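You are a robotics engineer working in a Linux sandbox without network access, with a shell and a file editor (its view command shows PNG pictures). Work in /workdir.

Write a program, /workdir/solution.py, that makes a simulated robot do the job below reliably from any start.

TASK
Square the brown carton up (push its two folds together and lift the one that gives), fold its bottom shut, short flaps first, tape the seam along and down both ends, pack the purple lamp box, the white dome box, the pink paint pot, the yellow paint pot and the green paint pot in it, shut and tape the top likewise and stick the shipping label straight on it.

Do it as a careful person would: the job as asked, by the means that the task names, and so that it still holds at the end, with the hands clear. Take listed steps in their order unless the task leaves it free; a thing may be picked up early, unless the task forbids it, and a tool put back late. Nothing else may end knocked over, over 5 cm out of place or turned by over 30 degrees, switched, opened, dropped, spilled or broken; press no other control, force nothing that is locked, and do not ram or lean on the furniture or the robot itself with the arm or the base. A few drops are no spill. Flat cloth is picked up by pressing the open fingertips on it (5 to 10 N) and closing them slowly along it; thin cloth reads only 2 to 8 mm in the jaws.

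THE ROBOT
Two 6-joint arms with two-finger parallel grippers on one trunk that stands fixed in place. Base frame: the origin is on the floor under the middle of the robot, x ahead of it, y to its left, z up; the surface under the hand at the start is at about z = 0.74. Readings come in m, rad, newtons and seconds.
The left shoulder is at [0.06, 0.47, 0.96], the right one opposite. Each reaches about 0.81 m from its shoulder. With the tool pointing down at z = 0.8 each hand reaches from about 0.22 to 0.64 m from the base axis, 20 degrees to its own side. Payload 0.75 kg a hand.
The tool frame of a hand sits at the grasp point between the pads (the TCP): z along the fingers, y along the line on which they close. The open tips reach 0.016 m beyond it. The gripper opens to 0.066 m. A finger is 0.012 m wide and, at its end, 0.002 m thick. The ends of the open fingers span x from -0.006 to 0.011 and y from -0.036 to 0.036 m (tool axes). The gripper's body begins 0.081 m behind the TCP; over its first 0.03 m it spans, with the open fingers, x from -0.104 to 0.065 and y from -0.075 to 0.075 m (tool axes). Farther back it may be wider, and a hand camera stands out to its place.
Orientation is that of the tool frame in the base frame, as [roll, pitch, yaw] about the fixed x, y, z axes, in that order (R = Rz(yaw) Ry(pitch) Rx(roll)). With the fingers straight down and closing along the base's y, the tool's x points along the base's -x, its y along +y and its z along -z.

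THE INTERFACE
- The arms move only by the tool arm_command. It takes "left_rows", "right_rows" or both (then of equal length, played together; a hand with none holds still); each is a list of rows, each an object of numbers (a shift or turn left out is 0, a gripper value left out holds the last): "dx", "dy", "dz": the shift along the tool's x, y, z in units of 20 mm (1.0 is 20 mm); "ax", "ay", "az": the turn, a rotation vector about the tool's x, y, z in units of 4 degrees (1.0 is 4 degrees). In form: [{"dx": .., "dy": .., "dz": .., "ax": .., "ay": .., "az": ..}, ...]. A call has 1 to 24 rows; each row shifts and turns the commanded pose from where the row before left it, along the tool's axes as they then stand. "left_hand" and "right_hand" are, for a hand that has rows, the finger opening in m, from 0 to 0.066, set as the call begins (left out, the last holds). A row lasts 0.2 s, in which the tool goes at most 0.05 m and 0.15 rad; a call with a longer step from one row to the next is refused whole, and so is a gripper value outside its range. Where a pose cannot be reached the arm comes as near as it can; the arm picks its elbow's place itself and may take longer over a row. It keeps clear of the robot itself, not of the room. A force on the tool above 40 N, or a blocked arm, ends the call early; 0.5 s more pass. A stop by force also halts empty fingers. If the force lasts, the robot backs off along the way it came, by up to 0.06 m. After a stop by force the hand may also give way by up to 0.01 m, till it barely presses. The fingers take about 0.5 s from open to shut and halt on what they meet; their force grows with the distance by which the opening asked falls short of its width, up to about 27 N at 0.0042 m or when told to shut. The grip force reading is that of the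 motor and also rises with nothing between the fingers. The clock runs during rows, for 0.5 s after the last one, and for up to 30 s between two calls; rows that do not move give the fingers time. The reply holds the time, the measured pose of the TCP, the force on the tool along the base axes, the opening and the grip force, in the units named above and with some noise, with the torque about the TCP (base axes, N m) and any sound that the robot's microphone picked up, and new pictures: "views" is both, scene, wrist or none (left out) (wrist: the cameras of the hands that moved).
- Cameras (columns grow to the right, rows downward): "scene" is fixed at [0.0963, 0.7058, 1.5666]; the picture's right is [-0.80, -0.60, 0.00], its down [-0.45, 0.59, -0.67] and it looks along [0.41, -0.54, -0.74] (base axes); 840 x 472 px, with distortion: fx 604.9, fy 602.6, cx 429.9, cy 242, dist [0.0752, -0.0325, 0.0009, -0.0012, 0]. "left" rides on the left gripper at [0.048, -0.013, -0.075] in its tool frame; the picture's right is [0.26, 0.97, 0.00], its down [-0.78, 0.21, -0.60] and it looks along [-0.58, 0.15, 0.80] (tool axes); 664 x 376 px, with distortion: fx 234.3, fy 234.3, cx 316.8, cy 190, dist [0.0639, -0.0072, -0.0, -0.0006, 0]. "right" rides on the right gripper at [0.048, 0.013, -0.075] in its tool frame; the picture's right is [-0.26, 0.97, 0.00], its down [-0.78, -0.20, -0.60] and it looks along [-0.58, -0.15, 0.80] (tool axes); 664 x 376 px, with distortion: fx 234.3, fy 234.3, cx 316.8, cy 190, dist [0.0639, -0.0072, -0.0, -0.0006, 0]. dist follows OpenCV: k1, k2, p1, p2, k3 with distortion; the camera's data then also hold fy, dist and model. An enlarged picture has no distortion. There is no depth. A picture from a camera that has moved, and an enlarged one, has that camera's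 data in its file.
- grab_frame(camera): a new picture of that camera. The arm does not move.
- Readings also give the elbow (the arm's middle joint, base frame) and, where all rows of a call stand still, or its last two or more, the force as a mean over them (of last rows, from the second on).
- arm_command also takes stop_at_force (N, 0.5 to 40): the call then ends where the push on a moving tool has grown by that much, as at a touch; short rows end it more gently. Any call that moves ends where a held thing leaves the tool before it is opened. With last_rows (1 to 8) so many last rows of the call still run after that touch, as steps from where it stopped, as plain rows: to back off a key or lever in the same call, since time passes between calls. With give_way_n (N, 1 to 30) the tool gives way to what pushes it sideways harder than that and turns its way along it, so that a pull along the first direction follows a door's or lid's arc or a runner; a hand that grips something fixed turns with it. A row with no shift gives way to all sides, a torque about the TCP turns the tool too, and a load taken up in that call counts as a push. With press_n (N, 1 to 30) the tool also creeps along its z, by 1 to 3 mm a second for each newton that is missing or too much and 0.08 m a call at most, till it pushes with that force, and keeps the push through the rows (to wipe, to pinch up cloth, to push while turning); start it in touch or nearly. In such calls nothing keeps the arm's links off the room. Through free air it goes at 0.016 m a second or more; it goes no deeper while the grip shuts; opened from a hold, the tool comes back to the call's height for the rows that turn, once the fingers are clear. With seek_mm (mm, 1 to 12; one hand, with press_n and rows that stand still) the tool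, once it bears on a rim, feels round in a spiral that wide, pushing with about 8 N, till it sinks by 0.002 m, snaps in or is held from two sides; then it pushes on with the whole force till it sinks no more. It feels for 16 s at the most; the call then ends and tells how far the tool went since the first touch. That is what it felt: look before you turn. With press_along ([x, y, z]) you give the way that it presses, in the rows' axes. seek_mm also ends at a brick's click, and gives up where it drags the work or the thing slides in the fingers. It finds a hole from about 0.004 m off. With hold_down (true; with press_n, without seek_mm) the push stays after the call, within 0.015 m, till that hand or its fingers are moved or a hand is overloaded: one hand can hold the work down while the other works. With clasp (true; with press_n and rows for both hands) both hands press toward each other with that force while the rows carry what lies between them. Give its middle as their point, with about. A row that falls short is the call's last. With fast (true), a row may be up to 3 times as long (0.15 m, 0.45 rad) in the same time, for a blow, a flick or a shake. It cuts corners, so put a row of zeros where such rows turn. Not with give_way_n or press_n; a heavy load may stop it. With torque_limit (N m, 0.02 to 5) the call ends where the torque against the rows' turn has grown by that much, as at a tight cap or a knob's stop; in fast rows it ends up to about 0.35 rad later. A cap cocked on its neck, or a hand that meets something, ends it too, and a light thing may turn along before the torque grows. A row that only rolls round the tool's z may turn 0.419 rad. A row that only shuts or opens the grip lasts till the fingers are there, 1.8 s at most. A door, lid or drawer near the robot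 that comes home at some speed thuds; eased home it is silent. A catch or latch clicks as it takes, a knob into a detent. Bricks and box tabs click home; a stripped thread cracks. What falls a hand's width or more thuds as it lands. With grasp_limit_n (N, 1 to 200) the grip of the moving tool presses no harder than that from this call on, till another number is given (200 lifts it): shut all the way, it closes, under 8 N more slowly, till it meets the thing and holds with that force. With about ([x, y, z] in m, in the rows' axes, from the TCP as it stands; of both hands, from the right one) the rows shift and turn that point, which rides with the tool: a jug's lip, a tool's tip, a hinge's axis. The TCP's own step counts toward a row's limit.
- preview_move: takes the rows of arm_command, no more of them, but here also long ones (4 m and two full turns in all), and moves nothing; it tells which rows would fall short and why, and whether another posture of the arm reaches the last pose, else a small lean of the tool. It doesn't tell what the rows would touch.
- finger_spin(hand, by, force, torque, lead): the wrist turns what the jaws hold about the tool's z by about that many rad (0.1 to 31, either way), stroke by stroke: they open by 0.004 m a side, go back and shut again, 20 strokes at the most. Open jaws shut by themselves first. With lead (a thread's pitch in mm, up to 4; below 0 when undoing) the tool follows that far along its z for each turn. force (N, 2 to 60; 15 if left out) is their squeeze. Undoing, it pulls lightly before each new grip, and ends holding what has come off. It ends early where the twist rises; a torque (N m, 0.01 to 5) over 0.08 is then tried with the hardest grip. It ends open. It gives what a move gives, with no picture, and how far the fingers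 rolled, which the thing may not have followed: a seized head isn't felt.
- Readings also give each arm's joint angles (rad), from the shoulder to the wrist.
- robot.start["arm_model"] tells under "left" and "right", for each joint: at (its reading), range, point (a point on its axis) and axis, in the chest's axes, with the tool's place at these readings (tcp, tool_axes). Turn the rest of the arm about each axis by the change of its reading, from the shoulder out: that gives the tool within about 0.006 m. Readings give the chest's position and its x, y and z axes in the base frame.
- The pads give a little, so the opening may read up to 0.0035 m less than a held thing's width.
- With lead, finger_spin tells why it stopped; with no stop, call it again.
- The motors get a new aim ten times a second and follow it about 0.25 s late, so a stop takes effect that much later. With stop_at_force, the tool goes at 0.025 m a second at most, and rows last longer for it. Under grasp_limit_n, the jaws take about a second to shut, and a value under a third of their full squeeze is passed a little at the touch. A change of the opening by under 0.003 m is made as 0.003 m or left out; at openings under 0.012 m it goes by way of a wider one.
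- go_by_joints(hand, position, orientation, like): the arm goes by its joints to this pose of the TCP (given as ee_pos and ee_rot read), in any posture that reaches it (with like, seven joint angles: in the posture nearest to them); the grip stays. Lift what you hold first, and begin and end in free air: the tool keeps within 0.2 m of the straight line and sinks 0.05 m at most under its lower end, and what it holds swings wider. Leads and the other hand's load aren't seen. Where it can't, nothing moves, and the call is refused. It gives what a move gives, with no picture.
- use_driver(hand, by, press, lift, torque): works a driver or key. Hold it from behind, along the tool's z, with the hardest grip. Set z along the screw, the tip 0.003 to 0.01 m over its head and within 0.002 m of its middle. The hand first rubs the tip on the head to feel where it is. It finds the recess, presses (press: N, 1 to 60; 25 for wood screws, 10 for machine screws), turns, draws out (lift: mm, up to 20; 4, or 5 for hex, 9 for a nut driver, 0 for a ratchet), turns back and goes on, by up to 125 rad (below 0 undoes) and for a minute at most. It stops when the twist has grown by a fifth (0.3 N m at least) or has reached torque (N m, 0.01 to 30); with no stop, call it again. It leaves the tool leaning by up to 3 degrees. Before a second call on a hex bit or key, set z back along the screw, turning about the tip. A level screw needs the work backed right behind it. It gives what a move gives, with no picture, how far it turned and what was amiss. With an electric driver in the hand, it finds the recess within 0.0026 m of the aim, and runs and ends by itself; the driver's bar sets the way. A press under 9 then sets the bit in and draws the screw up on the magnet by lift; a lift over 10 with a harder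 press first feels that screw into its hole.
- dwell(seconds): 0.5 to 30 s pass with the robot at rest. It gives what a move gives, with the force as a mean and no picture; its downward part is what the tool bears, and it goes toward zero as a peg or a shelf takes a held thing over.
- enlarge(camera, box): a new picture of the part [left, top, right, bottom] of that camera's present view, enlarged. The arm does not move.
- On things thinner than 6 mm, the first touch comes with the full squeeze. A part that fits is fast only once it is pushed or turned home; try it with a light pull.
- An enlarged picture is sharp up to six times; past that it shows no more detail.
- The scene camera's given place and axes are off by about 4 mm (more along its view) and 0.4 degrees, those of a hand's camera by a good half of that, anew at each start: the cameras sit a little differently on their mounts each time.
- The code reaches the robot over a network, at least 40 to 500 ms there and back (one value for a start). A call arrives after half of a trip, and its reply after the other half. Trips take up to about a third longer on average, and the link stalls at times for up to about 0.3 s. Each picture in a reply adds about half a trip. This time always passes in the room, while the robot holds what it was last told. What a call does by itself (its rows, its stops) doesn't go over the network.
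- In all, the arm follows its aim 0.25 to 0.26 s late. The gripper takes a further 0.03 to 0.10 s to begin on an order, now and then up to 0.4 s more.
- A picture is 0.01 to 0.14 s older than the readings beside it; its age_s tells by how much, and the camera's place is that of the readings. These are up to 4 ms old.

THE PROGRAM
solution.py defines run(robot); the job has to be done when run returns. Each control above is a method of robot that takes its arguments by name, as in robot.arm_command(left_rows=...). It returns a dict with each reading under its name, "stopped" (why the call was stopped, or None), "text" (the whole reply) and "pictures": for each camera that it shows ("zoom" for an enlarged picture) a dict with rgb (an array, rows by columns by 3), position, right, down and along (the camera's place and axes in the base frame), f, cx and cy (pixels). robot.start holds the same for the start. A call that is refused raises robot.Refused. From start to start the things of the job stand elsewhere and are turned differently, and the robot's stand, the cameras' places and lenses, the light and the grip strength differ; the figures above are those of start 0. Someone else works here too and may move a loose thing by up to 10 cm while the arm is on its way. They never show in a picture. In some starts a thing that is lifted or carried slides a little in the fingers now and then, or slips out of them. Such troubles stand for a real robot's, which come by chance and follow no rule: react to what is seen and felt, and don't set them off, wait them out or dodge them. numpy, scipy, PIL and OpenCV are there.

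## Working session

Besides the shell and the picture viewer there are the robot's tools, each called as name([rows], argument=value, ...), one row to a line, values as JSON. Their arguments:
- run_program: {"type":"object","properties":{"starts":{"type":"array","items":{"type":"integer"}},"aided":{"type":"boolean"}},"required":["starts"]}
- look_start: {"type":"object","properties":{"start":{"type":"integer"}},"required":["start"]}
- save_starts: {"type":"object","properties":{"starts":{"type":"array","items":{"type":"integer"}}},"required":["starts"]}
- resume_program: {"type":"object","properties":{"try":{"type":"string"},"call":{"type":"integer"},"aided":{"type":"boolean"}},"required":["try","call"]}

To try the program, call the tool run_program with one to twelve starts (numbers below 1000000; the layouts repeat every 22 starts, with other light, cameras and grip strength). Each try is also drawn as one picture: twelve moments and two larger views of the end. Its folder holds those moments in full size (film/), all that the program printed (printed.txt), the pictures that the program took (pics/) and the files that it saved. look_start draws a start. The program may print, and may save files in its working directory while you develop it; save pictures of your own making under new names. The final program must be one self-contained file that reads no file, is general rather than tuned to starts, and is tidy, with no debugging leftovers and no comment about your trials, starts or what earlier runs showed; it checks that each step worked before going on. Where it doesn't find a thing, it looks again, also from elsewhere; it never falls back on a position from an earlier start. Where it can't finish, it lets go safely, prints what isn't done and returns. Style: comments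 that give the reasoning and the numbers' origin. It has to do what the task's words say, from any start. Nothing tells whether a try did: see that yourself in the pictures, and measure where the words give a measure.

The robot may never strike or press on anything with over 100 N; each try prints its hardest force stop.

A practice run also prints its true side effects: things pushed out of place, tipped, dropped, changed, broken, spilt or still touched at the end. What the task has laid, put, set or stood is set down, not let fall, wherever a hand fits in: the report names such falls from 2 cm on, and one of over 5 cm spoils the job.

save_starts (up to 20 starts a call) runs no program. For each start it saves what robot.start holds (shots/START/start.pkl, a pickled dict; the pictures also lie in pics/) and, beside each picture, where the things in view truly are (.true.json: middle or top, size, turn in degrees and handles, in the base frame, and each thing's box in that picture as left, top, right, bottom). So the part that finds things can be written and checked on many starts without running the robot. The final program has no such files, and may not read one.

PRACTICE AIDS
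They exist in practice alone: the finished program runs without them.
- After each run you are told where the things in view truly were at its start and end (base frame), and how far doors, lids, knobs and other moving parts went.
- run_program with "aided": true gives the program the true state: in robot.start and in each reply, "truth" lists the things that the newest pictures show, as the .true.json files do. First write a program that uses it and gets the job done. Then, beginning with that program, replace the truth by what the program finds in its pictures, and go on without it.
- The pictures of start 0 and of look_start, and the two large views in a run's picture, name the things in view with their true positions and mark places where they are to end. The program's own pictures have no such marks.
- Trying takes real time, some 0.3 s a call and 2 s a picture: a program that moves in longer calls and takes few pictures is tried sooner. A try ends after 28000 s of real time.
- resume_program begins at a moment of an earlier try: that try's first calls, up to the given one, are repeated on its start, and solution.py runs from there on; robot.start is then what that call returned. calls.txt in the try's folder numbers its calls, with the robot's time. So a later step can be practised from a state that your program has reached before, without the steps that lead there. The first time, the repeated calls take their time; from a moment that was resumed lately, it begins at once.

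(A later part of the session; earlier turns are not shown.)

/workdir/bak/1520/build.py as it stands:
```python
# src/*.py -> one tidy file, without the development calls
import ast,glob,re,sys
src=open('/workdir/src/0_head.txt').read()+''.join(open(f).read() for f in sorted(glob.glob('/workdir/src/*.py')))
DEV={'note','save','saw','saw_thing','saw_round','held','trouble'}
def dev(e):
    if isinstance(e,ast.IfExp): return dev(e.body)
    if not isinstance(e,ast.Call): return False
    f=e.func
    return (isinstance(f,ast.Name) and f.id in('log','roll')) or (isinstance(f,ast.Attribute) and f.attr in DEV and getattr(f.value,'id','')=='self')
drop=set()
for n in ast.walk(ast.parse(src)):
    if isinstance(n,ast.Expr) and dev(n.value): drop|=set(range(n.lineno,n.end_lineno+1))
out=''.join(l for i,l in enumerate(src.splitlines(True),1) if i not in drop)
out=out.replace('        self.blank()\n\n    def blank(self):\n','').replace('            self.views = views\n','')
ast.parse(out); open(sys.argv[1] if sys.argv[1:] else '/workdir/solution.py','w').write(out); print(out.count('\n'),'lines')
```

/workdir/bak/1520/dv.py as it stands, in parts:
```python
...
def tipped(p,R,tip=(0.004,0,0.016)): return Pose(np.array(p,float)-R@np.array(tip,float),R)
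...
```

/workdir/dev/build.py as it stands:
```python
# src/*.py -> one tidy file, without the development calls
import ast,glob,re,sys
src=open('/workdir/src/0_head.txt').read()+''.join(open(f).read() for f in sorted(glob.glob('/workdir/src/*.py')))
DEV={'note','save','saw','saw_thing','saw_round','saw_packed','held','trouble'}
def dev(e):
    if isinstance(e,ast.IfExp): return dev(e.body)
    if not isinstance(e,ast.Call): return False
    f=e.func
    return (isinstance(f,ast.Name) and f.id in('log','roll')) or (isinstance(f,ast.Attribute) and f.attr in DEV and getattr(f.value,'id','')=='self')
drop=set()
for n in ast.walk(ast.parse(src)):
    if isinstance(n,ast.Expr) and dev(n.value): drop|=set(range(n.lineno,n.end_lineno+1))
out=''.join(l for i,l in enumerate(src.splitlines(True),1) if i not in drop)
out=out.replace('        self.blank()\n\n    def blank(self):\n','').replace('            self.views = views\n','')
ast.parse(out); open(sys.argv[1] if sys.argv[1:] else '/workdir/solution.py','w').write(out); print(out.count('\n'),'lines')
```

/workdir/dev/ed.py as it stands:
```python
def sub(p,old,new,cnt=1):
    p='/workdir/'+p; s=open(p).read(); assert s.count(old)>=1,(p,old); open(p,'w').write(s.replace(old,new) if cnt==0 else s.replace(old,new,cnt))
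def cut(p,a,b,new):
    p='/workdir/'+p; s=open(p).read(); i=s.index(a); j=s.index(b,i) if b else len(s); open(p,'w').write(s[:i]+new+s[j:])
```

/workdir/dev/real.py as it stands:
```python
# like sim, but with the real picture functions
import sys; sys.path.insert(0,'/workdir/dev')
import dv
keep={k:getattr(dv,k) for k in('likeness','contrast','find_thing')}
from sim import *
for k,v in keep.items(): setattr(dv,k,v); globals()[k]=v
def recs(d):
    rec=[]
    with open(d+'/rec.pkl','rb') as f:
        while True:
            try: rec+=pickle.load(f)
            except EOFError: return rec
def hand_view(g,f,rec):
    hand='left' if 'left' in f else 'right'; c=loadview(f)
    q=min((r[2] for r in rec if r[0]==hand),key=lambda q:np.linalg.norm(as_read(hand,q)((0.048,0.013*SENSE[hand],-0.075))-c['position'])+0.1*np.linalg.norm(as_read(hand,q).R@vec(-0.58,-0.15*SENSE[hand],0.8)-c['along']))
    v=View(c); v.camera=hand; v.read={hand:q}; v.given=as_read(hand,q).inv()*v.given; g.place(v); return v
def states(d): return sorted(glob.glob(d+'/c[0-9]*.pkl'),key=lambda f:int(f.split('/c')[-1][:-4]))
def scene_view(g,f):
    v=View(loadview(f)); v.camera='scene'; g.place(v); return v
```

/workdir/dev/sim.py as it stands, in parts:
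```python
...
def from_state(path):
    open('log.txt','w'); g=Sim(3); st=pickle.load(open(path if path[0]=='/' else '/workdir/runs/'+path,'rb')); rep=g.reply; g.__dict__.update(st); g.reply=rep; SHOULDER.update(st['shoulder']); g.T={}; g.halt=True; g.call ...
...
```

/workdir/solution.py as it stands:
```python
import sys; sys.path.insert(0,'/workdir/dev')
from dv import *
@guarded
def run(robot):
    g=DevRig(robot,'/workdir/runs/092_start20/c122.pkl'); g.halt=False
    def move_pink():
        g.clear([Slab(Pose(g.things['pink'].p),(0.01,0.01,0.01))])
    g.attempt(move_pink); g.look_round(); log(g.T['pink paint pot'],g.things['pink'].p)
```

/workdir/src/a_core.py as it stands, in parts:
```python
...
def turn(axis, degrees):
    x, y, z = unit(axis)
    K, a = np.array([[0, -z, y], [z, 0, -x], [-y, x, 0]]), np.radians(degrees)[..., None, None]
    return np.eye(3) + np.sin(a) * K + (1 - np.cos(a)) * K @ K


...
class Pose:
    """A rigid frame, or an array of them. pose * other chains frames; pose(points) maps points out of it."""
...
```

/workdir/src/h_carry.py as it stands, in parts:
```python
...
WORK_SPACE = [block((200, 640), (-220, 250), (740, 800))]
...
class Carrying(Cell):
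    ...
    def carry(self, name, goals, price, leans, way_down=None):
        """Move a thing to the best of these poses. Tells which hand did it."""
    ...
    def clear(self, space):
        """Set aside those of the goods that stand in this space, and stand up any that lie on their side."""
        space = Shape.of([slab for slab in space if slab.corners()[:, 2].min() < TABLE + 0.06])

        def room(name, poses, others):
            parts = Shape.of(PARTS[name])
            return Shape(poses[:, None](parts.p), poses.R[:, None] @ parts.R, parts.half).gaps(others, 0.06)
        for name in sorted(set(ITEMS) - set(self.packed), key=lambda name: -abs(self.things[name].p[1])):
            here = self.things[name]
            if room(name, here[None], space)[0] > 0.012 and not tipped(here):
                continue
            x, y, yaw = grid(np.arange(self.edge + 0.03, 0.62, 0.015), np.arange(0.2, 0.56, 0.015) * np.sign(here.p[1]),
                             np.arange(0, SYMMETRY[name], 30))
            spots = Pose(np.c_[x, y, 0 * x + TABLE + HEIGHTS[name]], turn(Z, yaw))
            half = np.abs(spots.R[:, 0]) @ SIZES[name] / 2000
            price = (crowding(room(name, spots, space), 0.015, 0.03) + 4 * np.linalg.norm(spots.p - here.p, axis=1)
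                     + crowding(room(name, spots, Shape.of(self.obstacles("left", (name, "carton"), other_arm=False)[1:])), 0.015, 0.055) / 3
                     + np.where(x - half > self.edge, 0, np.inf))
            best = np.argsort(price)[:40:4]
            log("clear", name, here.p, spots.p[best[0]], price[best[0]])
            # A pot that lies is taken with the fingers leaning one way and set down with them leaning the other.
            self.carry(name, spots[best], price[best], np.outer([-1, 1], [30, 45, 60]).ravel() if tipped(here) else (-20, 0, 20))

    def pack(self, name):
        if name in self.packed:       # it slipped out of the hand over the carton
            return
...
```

```bash
cd /workdir && python - <<'E'
import sys; sys.path.insert(0,'dev')
from ed import *
sub('src/h_carry.py','''            # A pot that lies is taken with the fingers leaning one way and set down with them leaning the other.
            self.carry(''','''            # A pot that lies is taken with the fingers leaning one way and set down with them leaning the other.
            # For that its lid has to face the robot; if it does not, the pot is turned round first.
            if tipped(here) and here.R[0, 2] > -0.3:
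                self.carry(name, Pose(spots.p[best] + Z * 0.003, turn(Y, [-90] * len(best))), price[best], (-90, -75, 75, 90))
            self.carry(''')
E
cd dev; cat > t_x.py <<'E'
from real import *
import dv,itertools
dv.find_thing=lambda *a,**k:None
for p,yaw in [((0.6367,0.2997),34),((0.6367,0.2997),250),((0.55,0.28),34),((0.55,0.28),110),((0.55,0.28),250),((0.4,0.45),304),((0.4,0.45),250),((0.4,0.45),110)]:
  g=from_state('092_start20/c122.pkl')
  g.things['pink']=Pose((*p,0.763),turn(Z,yaw)@turn(Y,90))
  try:
    g.clear(WORK_SPACE); print(p,yaw,'ok',g.things['pink'].p,g.things['pink'].R[:,2])
  except Trouble as e: print(p,yaw,e)
E
time python t_x.py
```

```text
(0.6367, 0.2997) 34 ok [0.602 0.305 0.76 ] [-0.  0.  1.]
(0.6367, 0.2997) 250 ok [0.602 0.305 0.76 ] [0. 0. 1.]
(0.55, 0.28) 34 ok [0.557 0.305 0.76 ] [ 0. -0.  1.]
(0.55, 0.28) 110 ok [0.557 0.305 0.76 ] [0. 0. 1.]
(0.55, 0.28) 250 ok [0.557 0.305 0.76 ] [0. 0. 1.]
(0.4, 0.45) 304 ok [0.362 0.455 0.76 ] [0. 0. 1.]
(0.4, 0.45) 250 ok [0.362 0.455 0.76 ] [ 0. -0.  1.]
(0.4, 0.45) 110 ok [0.362 0.455 0.76 ] [ 0. -0.  1.]
real	1m15.491s
user	0m56.225s
sys	0m9.106s
```

resume_program(try="092_start20", call=122, aided=true)

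```text
start 20: the program ran to its end; ended at 485 s after 77 calls; force stops 0; side effects: none; picture: runs/093_start20/film.png
truly, at the start (base frame, m): brown carton middle [0.468, 0.112, 0.742], turned -93.0 degrees; purple lamp box middle [0.447, -0.383, 0.756], turned 5.0 degrees; brown carton inside top [0.423, 0.114, 0.828], turned -93.0 degrees; white dome box middle [0.387, -0.299, 0.76], turned 4.0 degrees; pink paint pot middle [0.597, 0.249, 0.76], turned 75.0 degrees; yellow paint pot middle [0.466, 0.419, 0.76], turned 122.0 degrees; green paint pot middle [0.494, 0.591, 0.76], turned 65.0 degrees; shipping label middle [0.715, 0.39, 0.815], turned -68.0 degrees; brown carton left bottom flap middle [0.38, 0.151, 0.749], turned to 0.0 degrees (shut 90.0, open 0.0); brown carton front bottom flap middle [0.374, 0.116, 0.742], turned to 0.0 degrees (shut 90.0, open 0.0); brown carton left wall middle [0.469, 0.147, 0.749], turned to 2.0 degrees (shut 90.0, open 0.0); brown carton back bottom flap middle [0.366, -0.054, 0.752], turned to 0.0 degrees (shut 90.0, open 0.0); brown carton right bottom flap middle [0.368, -0.089, 0.745], turned to -0.0 degrees (shut 90.0, open 0.0); brown carton left top flap middle [0.559, 0.142, 0.749], turned to 0.0 degrees (shut 90.0, open 0.0); brown carton back wall middle [0.46, -0.058, 0.752], turned to 178.0 degrees (shut 90.0, open 0.0); brown carton right wall middle [0.458, -0.093, 0.745], turned to 2.0 degrees (shut 90.0, open 0.0)
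truly, at the end (base frame, m): brown carton middle [0.46, 0.107, 0.742], turned -91.0 degrees; purple lamp box middle [0.447, -0.383, 0.756], turned 5.0 degrees; brown carton inside top [0.415, 0.108, 0.828], turned -91.0 degrees; white dome box middle [0.387, -0.299, 0.76], turned 4.0 degrees; pink paint pot middle [0.513, 0.291, 0.76], turned 28.0 degrees; yellow paint pot middle [0.466, 0.419, 0.76], turned 122.0 degrees; green paint pot middle [0.494, 0.591, 0.76], turned 65.0 degrees; shipping label middle [0.715, 0.39, 0.815], turned -68.0 degrees; brown carton left bottom flap middle [0.371, 0.143, 0.749], turned to 0.0 degrees (shut 90.0, open 0.0); brown carton left wall middle [0.461, 0.142, 0.749], turned to 2.0 degrees (shut 90.0, open 0.0)
truly, parts that move: brown carton left bottom flap turns from 90 (shut) to 0 (open) degrees: 0 at the start, 0 to 0 on the way, 0 at the end; brown carton front bottom flap turns from 90 (shut) to 0 (open) degrees: 0 at the start, 0 to 0.1 on the way, 0.1 at the end; brown carton left wall turns from 90 (shut) to 0 (open) degrees: 2 at the start, 2 to 2 on the way, 2 at the end; brown carton back bottom flap turns from 90 (shut) to 0 (open) degrees: 0 at the start, 0 to 0 on the way, 0 at the end; brown carton right bottom flap turns from 90 (shut) to 0 (open) degrees: -0 at the start, -0 to -0 on the way, -0 at the end; brown carton left top flap turns from 90 (shut) to 0 (open) degrees: 0 at the start, 0 to 0 on the way, 0 at the end; brown carton back wall turns from 90 (shut) to 0 (open) degrees: 178 at the start, 178 to 178 on the way, 178 at the end; brown carton right wall turns from 90 (shut) to 0 (open) degrees: 2 at the start, 2 to 2 on the way, 2 at the end
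Trouble: the pink was moved.
/workdir/dev/dv.py:125: UserWarning: Optimal rotation is not uniquely or poorly defined for the given sets of vectors.
  a,b=np.array(a),np.array(b); R=Rotation.align_vectors(b-b.mean(0),a-a.mean(0))[0].as_matrix()
Trouble: the pink was moved.
```

```bash
cd /workdir && cat runs/093_start20/log.txt | cut -c1-260 | head -70; ls runs/093_start20/pics | tail -30
```

```text
   SAW n=123 d=0.012 moved=0 mid=[0.459 0.022 0.747] open=2.0  | err=[-1.   1.2  0.1] [-0.  -0.  -0.7] true open=2 
SAVED move_pink_0_0 after call 125
clear pink [0.6312 0.3019 0.76  ] [0.617 0.23  0.76 ] 0.293066331245086
  carry pink left -20 0.11 0.38
  carry pink left -20 0.1 0.38
  carry pink left 20 0.12 0.38
  carry pink left 20 0.12 0.38
tipped? pink 0.4 1.16 [0.6339 0.3025 0.763 ]
   SAW pink 127 [2.7 0.6 3. ] err (array([ 2.4,  2.1, -1. ]), np.float64(-0.6))
TROUBLE 127 the pink was moved move_pink:7 clear:130 carry:101 pick_up:64 see_thing:251
[trouble] n=127 t=309.1
   l p=[0.628 0.302 0.843] e=[-3  0  0] a=[-0.1  0.3 -0.2] F=[-6  2  0] w=0.066 eq=[ 0.  -0.5  0.9  0.3 -0.2 -0.3] q=[ 0.3   0.75  1.19 -0.05  0.86  0.15]
   r p=[ 0.227 -0.734  1.094] e=[-3  2  2] a=[0.2 0.5 0.3] F=[0 0 0] w=0.066 eq=[ 0.  -0.4 -0.  -0.2  0.8 -0.3] q=[-1.   -0.31  1.8  -0.    1.41 -0.01]
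   CARTON  n=127: (old) c=[0.46, 0.107, 0.742] yaw=-91.0 tilt=0 Fb=0 Lb=0 Bt=0 Ft=0 Lt=0 Rt=-0 Bw=178 Lw=2
   SAW n=131 d=0.012 moved=0 mid=[0.459 0.022 0.747] open=2.0  | err=[-1.3  1.1 -0. ] [ 0.  -0.  -0.8] true open=2 
SAVED move_pink_0_1 after call 133
clear pink [0.6339 0.3025 0.763 ] [0.602 0.305 0.76 ] 0.128601258053428
  carry pink left -90 1.14 0.68
  carry pink left -90 1.07 0.68
  carry pink left -75 5.73 0.52
  carry pink left -75 9.55 0.51
  carry pink left 90 1.02 0.55
  carry pink left 90 0.99 0.56
tipped? pink 0.24 0.86 [0.6325 0.3001 0.763 ]
   SAW pink 135 [-1.4 -2.4  0. ] err (array([ 0.9, -0.3, -1. ]), np.float64(-1.7))
   HELD pink gripped n=137/137 w=0.0467 in tool=[-5. -2. 10.] tilt=88 yaw=124.0
   HELD pink lifted n=138/138 w=0.0467 in tool=[-4. -2. 11.] tilt=88 yaw=124.0
   HELD pink over n=139/139 w=0.0467 in tool=[-4.  0. 11.] tilt=89 yaw=-92.0
   HELD pink placed n=145/145 w=0.0467 in tool=[-4.  0.  9.] tilt=90 yaw=-92.0 deck=[ 317.  -17. -161.]
  carry pink left -45 0.41 0.38
  carry pink left -45 0.21 0.38
  carry pink left -60 0.19 0.36
  carry pink left -60 0.19 0.36
  carry pink left 30 1.69 0.37
  carry pink left 30 1.69 0.37
  carry pink left 45 0.21 0.51
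  carry pink left 45 0.21 0.51
tipped? pink 0.6 1.04 [0.5797 0.3326 0.763 ]
   SAW pink 150 [ 7.7 -2.4  0. ] err (array([4.1, 0.2, 0. ]), np.float64(0.6))
TROUBLE 150 the pink was moved clear:130 carry:101 pick_up:64 see_thing:251
[trouble] n=150 t=381.6
   l p=[0.555 0.334 0.834] e=[-2  0  0] a=[-0.1  0.4 -0.2] F=[ 0 -1  1] w=0.0658 eq=[-0.  -0.3  0.3  1.  -0.3 -1.1] q=[ 0.4   0.47  1.95 -1.58  0.33  1.81]
   r p=[ 0.227 -0.734  1.093] e=[-3  2  1] a=[0.2 0.6 0.3] F=[0 0 0] w=0.066 eq=[ 0.  -0.2 -0.  -0.3  0.8 -0.3] q=[-1.   -0.3   1.8  -0.01  1.41 -0.01]
   CARTON  n=150: (old) c=[0.46, 0.107, 0.742] yaw=-91.0 tilt=0 Fb=0 Lb=0 Bt=0 Ft=0 Lt=0 Rt=-0 Bw=178 Lw=2
   SAW n=154 d=0.012 moved=0 mid=[0.459 0.022 0.747] open=2.0  | err=[-1.3  1.1 -0. ] [ 0.  -0.  -0.8] true open=2 
SAVED move_pink_0_2 after call 156
clear pink [0.5797 0.3326 0.763 ] [0.587 0.335 0.76 ] 0.03314220285098882
  carry pink left -45 0.35 0.27
  carry pink left -45 0.35 0.27
  carry pink left -60 0.24 0.28
  carry pink left -60 0.24 0.28
  carry pink left 30 1.69 0.27
  carry pink left 30 0.65 0.28
  carry pink left 45 0.37 0.38
  carry pink left 45 0.36 0.35
tipped? pink 0.29 0.91 [0.5779 0.3332 0.763 ]
   SAW pink 159 [-1.8  0.6  0. ] err (array([2.3, 0.8, 0. ]), np.float64(0.0))
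   HELD pink gripped n=161/161 w=0.0465 in tool=[12. -0. 16.] tilt=89 yaw=-93.0
   HELD pink lifted n=162/162 w=0.0465 in tool=[12.  0. 16.] tilt=88 yaw=-93.0
   HELD pink over n=166/166 w=0.0465 in tool=[16. -1. 16.] tilt=1 yaw=43.0
   HELD pink placed n=172/172 w=0.0465 in tool=[15. -1. 16.] tilt=2 yaw=43.0 deck=[ 317.  -14. -170.]
clear pink [0.587 0.335 0.76 ] [0.587 0.26  0.76 ] 0.30000000000000027
  carry pink left -20 0.0 0.33
  carry pink left -20 0.0 0.33
  carry pink left 0 0.17 0.4
  carry pink left 0 0.17 0.4
  carry pink left 20 0.0 0.33
  carry pink left 20 0.0 0.33
   SAW pink 179 [-2.5  0.5  0. ] err (array([1. , 0.1, 0. ]), np.float64(-1.7))
   HELD pink gripped n=184/184 w=0.046 in tool=[ 5.  0. 21.] tilt=0 yaw=43.0
157_left.json
157_left.png
162_zoom.json
162_zoom.png
163_zoom.json
163_zoom.png
164_zoom.json
164_zoom.png
166_left.json
166_left.png
183_left.json
183_left.png
188_zoom.json
188_zoom.png
189_zoom.json
189_zoom.png
190_zoom.json
190_zoom.png
194_left.json
194_left.png
216_left.json
216_left.png
222_left.json
222_left.png
235_zoom.json
235_zoom.png
236_zoom.json
236_zoom.png
237_zoom.json
237_zoom.png
```

View /workdir/runs/093_start20/film.png

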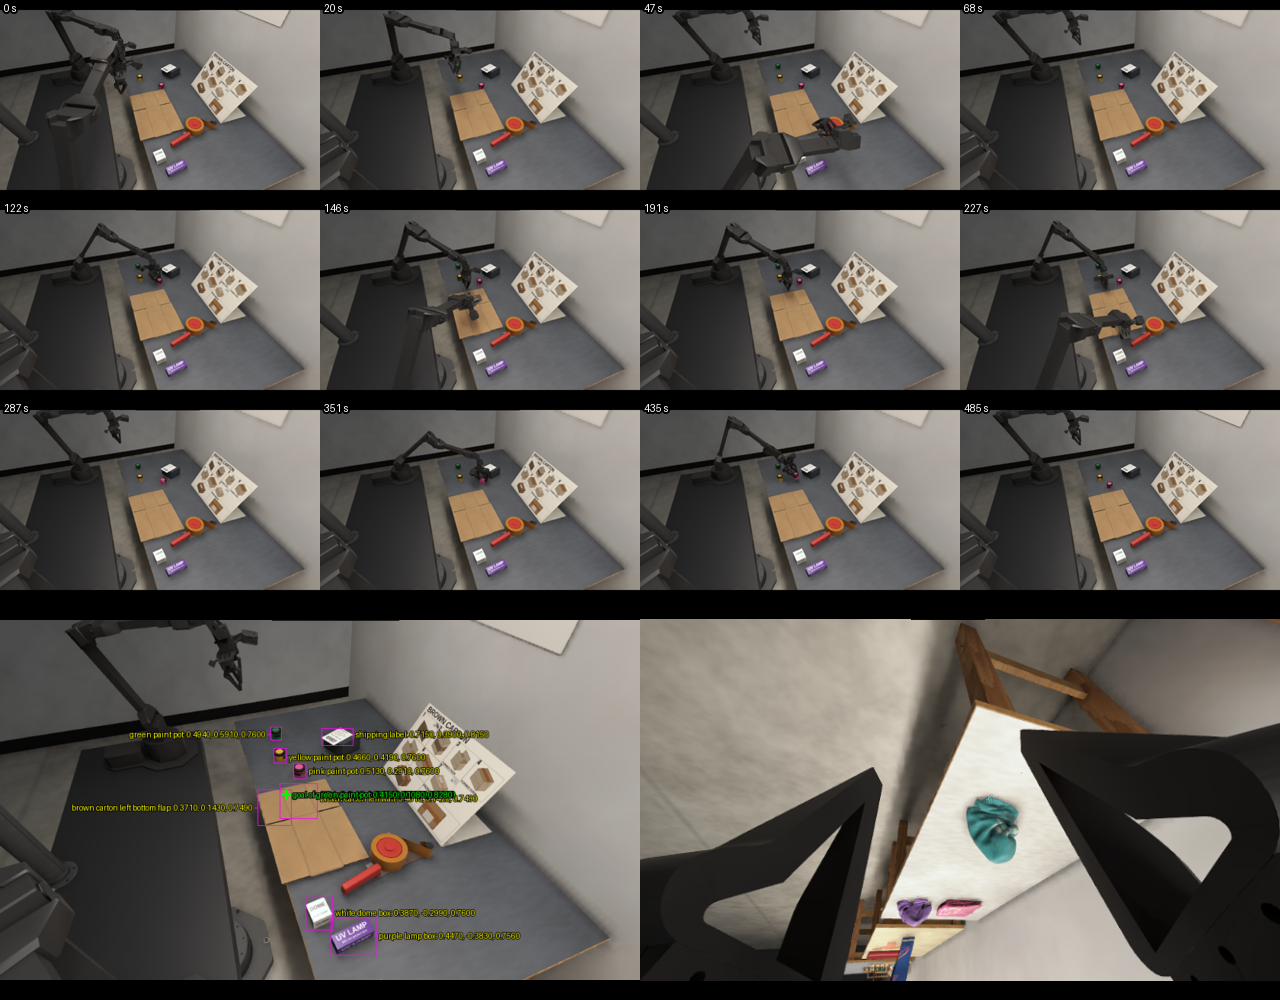

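```bash
cd /workdir && mkdir -p bak/1730 && cp src/* bak/1730/ && python dev/build.py && (python -m pyflakes solution.py 2>/dev/null || echo "no pyflakes"); cat > dev/lint.py <<'E'
import ast,sys,builtins,symtable
src=open(sys.argv[1] if sys.argv[1:] else '/workdir/solution.py').read(); t=ast.parse(src)
top=symtable.symtable(src,'s','exec'); G={s.get_name() for s in top.get_symbols() if s.is_assigned() or s.is_imported() or s.is_namespace()}
used=set()
def walk(tb):
    for s in tb.get_symbols():
        if s.is_referenced() and (s.is_global() or tb is top):
            used.add(s.get_name())
            if s.get_name() not in G and not hasattr(builtins,s.get_name()): print('undefined',s.get_name(),tb.get_name(),tb.get_lineno())
    for c in tb.get_children(): walk(c)
walk(top); print('unused globals',G-used)
for f in ast.walk(t):
    if isinstance(f,ast.FunctionDef):
        st={n.id for n in ast.walk(f) if isinstance(n,ast.Name) and isinstance(n.ctx,ast.Store)}|{a.arg for a in f.args.args}
        ld={n.id for n in ast.walk(f) if isinstance(n,ast.Name) and isinstance(n.ctx,ast.Load)}|{n.target.id for n in ast.walk(f) if isinstance(n,ast.AugAssign) and isinstance(n.target,ast.Name)}
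        u=st-ld-{'_','self'}
        if u: print('unused',f.name,f.lineno,u)
A={n.attr for n in ast.walk(t) if isinstance(n,ast.Attribute) and isinstance(n.ctx,ast.Load)}
print('attrs never read',{n.attr for n in ast.walk(t) if isinstance(n,ast.Attribute) and isinstance(n.ctx,ast.Store)}-A)
print('methods never used',{f.name for c in ast.walk(t) if isinstance(c,ast.ClassDef) for f in c.body if isinstance(f,ast.FunctionDef) and not f.name.startswith('__')}-A)
print('self attrs undefined',{n.attr for n in ast.walk(t) if isinstance(n,ast.Attribute) and getattr(n.value,'id','')=='self'}-{n.attr for n in ast.walk(t) if isinstance(n,ast.Attribute) and isinstance(n.ctx,ast.Store)}-{f.name for f in ast.walk(t) if isinstance(f,ast.FunctionDef)}-{n.id for n in ast.walk(t) if isinstance(n,ast.Name) and isinstance(n.ctx,ast.Store)})
print('longest line',max(map(len,src.splitlines())))
E
python dev/lint.py
```

```text
2591 lines
no pyflakes
unused globals {'run'}
unused brownness 628 {'g'}
unused tuck 1704 {'cost'}
unused press_on 1966 {'i', 'cost'}
unused plan_turn 2013 {'i'}
unused stand_up 2059 {'cost'}
unused lay_down 2097 {'cost'}
unused flap_track 2122 {'cost'}
unused plan_gun 2271 {'cost'}
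attrs never read set()
methods never used {'bears'}
self attrs undefined set()
longest line 148
```

run_program(starts=[23,25])

```text
start 23: the program ran to its end; ended at 354 s after 123 calls; force stops 1, the hardest at 40 N; side effects: none; picture: runs/094_start23/film.png
truly, at the start (base frame, m): brown carton middle [0.446, 0.067, 0.742], turned -75.0 degrees; purple lamp box middle [0.281, -0.249, 0.756], turned 82.0 degrees; brown carton inside top [0.403, 0.056, 0.828], turned -75.0 degrees; white dome box middle [0.345, -0.593, 0.76], turned -7.0 degrees; pink paint pot middle [0.437, 0.356, 0.76], turned -90.0 degrees; yellow paint pot middle [0.314, 0.264, 0.76], turned 47.0 degrees; green paint pot middle [0.404, 0.449, 0.76], turned 35.0 degrees; shipping label middle [0.615, 0.227, 0.815], turned -89.0 degrees; brown carton back bottom flap middle [0.4, -0.121, 0.752], turned to 0.0 degrees (shut 90.0, open 0.0); brown carton right bottom flap middle [0.413, -0.154, 0.745], turned to -0.0 degrees (shut 90.0, open 0.0); brown carton back wall middle [0.491, -0.097, 0.752], turned to 178.0 degrees (shut 90.0, open 0.0); brown carton front bottom flap middle [0.355, 0.043, 0.742], turned to 0.0 degrees (shut 90.0, open 0.0); brown carton left bottom flap middle [0.35, 0.077, 0.749], turned to 0.0 degrees (shut 90.0, open 0.0); brown carton left wall middle [0.437, 0.101, 0.749], turned to 2.0 degrees (shut 90.0, open 0.0); brown carton back top flap middle [0.581, -0.072, 0.752], turned to 0.0 degrees (shut 90.0, open 0.0); brown carton front top flap middle [0.536, 0.092, 0.742], turned to 0.0 degrees (shut 90.0, open 0.0)
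truly, at the end (base frame, m): brown carton middle [0.357, -0.116, 0.876], turned -37.0 degrees; purple lamp box middle [0.288, -0.303, 0.756], turned 90.0 degrees; white dome box middle [0.345, -0.593, 0.76], turned -7.0 degrees; pink paint pot middle [0.437, 0.356, 0.76], turned -90.0 degrees; yellow paint pot middle [0.31, 0.303, 0.76], turned 52.0 degrees; green paint pot middle [0.404, 0.449, 0.76], turned 35.0 degrees; shipping label middle [0.615, 0.227, 0.815], turned -89.0 degrees; brown carton front bottom flap middle [0.357, -0.117, 0.97], turned to -1.4 degrees (shut 90.0, open 0.0); red tape gun middle [0.435, -0.425, 0.769], turned 5.0 degrees; brown carton right bottom flap middle [0.474, -0.094, 0.925], turned to 87.2 degrees (shut 90.0, open 0.0); brown carton right wall middle [0.508, -0.12, 0.876], turned to 88.6 degrees (shut 90.0, open 0.0); brown carton back bottom flap middle [0.464, 0.022, 0.97], turned to -1.4 degrees (shut 90.0, open 0.0); brown carton front top flap middle [0.358, -0.116, 0.783], turned to 0.9 degrees (shut 90.0, open 0.0); brown carton left bottom flap middle [0.34, 0.003, 0.948], turned to 54.3 degrees (shut 90.0, open 0.0); brown carton left wall middle [0.313, 0.025, 0.876], turned to 88.6 degrees (shut 90.0, open 0.0); brown carton right top flap middle [0.508, -0.12, 0.787], turned to 0.0 degrees (shut 90.0, open 0.0)
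truly, parts that move: brown carton back bottom flap turns from 90 (shut) to 0 (open) degrees: 0 at the start, -3.7 to 1.2 on the way, -1.4 at the end; brown carton right bottom flap turns from 90 (shut) to 0 (open) degrees: -0 at the start, -0 to 151.5 on the way, 87.2 at the end; brown carton back wall turns from 90 (shut) to 0 (open) degrees: 178 at the start, 45 to 178 on the way, 91.4 at the end; brown carton front bottom flap turns from 90 (shut) to 0 (open) degrees: 0 at the start, -4 to 0.1 on the way, -1.4 at the end; brown carton left bottom flap turns from 90 (shut) to 0 (open) degrees: 0 at the start, 0 to 96.6 on the way, 54.3 at the end; brown carton left wall turns from 90 (shut) to 0 (open) degrees: 2 at the start, 2 to 135 on the way, 88.6 at the end; brown carton back top flap turns from 90 (shut) to 0 (open) degrees: 0 at the start, 0 to 0.1 on the way, 0.1 at the end; brown carton front top flap turns from 90 (shut) to 0 (open) degrees: 0 at the start, 0 to 0.9 on the way, 0.9 at the end
Trouble: a move was stopped (stopped in row 5 (left hand): the force on the tool passed its limit at 40 N (the readings are from after the stop); the commanded pose is now the measured one).
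Trouble: the carton is not as it should be.
Trouble: the carton is not as it should be.
Trouble: the carton is not as it should be.
Trouble: the carton is not as it should be.
Trouble: the carton is not as it should be.
Trouble: the carton is not as it should be.
Stopped, as the step failed each time. Not done: fold the short bottom flaps, fold the long bottom flaps, tape the bottom, lay it on its side, stand it upright, spread its long flaps, pack the lamp box, pack the dome box, pack the pink pot, pack the yellow pot, pack the green pot, move the goods clear of the flaps, fold the short top flaps, fold the long top flaps, tape the top, stick the label on.

start 25: the program ran to its end; ended at 1323 s after 560 calls; force stops 1, the hardest at 43 N; side effects: none; picture: runs/094_start25/film.png
truly, at the start (base frame, m): purple lamp box middle [0.393, -0.333, 0.756], turned -62.0 degrees; brown carton inside top [0.439, 0.016, 0.828], turned -98.0 degrees; white dome box middle [0.396, -0.559, 0.76], turned 169.0 degrees; pink paint pot middle [0.464, 0.237, 0.76], turned -103.0 degrees; yellow paint pot middle [0.454, 0.363, 0.76], turned -91.0 degrees; green paint pot middle [0.38, 0.273, 0.76], turned -134.0 degrees; shipping label middle [0.666, 0.187, 0.815], turned -79.0 degrees; brown carton back bottom flap middle [0.365, -0.145, 0.752], turned to 0.0 degrees (shut 90.0, open 0.0); brown carton left bottom flap middle [0.399, 0.058, 0.749], turned to 0.0 degrees (shut 90.0, open 0.0); brown carton right bottom flap middle [0.364, -0.18, 0.745], turned to -0.0 degrees (shut 90.0, open 0.0); brown carton front bottom flap middle [0.39, 0.023, 0.742], turned to 0.0 degrees (shut 90.0, open 0.0); brown carton back wall middle [0.458,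 -0.158, 0.752], turned to 178.0 degrees (shut 90.0, open 0.0); brown carton left wall middle [0.488, 0.045, 0.749], turned to 2.0 degrees (shut 90.0, open 0.0); brown carton right wall middle [0.453, -0.193, 0.745], turned to 2.0 degrees (shut 90.0, open 0.0); brown carton left top flap middle [0.577, 0.031, 0.749], turned to 0.0 degrees (shut 90.0, open 0.0); brown carton back top flap middle [0.551, -0.172, 0.752], turned to 0.0 degrees (shut 90.0, open 0.0)
truly, at the end (base frame, m): brown carton middle [0.487, 0.062, 0.792], turned -43.0 degrees; purple lamp box middle [0.475, -0.008, 0.763], turned -135.0 degrees; brown carton inside top [0.427, -0.001, 0.748], turned -43.0 degrees; white dome box middle [0.458, 0.051, 0.765], turned 137.0 degrees; pink paint pot middle [0.402, -0.062, 0.765], turned 148.0 degrees; yellow paint pot middle [0.428, 0.011, 0.763], turned -73.0 degrees; green paint pot middle [0.387, -0.014, 0.766], turned 89.0 degrees; shipping label middle [0.666, 0.187, 0.815], turned -79.0 degrees; brown carton left top flap middle [0.373, 0.052, 0.835], turned to 95.6 degrees (shut 90.0, open 0.0); brown carton front top flap middle [0.463, 0.037, 0.869], turned to 53.5 degrees (shut 90.0, open 0.0); brown carton left wall middle [0.341, 0.081, 0.792], turned to 87.9 degrees (shut 90.0, open 0.0)
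truly, parts that move: brown carton back bottom flap turns from 90 (shut) to 0 (open) degrees: 0 at the start, -2.4 to 90.4 on the way, 90 at the end; brown carton left bottom flap turns from 90 (shut) to 0 (open) degrees: 0 at the start, 0 to 153.3 on the way, 89.7 at the end; brown carton right bottom flap turns from 90 (shut) to 0 (open) degrees: -0 at the start, -0 to 152.4 on the way, 89.7 at the end; brown carton front bottom flap turns from 90 (shut) to 0 (open) degrees: 0 at the start, 0 to 90.4 on the way, 90 at the end; brown carton back wall turns from 90 (shut) to 0 (open) degrees: 178 at the start, 45 to 178 on the way, 92.1 at the end; brown carton left wall turns from 90 (shut) to 0 (open) degrees: 2 at the start, 2 to 94.1 on the way, 87.9 at the end; brown carton right wall turns from 90 (shut) to 0 (open) degrees: 2 at the start, 2 to 135 on the way, 87.9 at the end; brown carton left top flap turns from 90 (shut) to 0 (open) degrees: 0 at the start, 0 to 156.9 on the way, 95.6 at the end
Trouble: a move was stopped (stopped in row 2 (right hand): the force on the tool passed its limit at 43 N (the readings are from after the stop); the commanded pose is now the measured one).
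Trouble: the gun was moved.
Trouble: the right hand finds no room.
Trouble: the right hand finds no room.
Trouble: the right hand finds no room.
Trouble: the right hand finds no room.
Trouble: the right hand finds no room.
Trouble: the right hand finds no room.
Stopped, as the step failed each time. Not done: tape the top, stick the label on.
```

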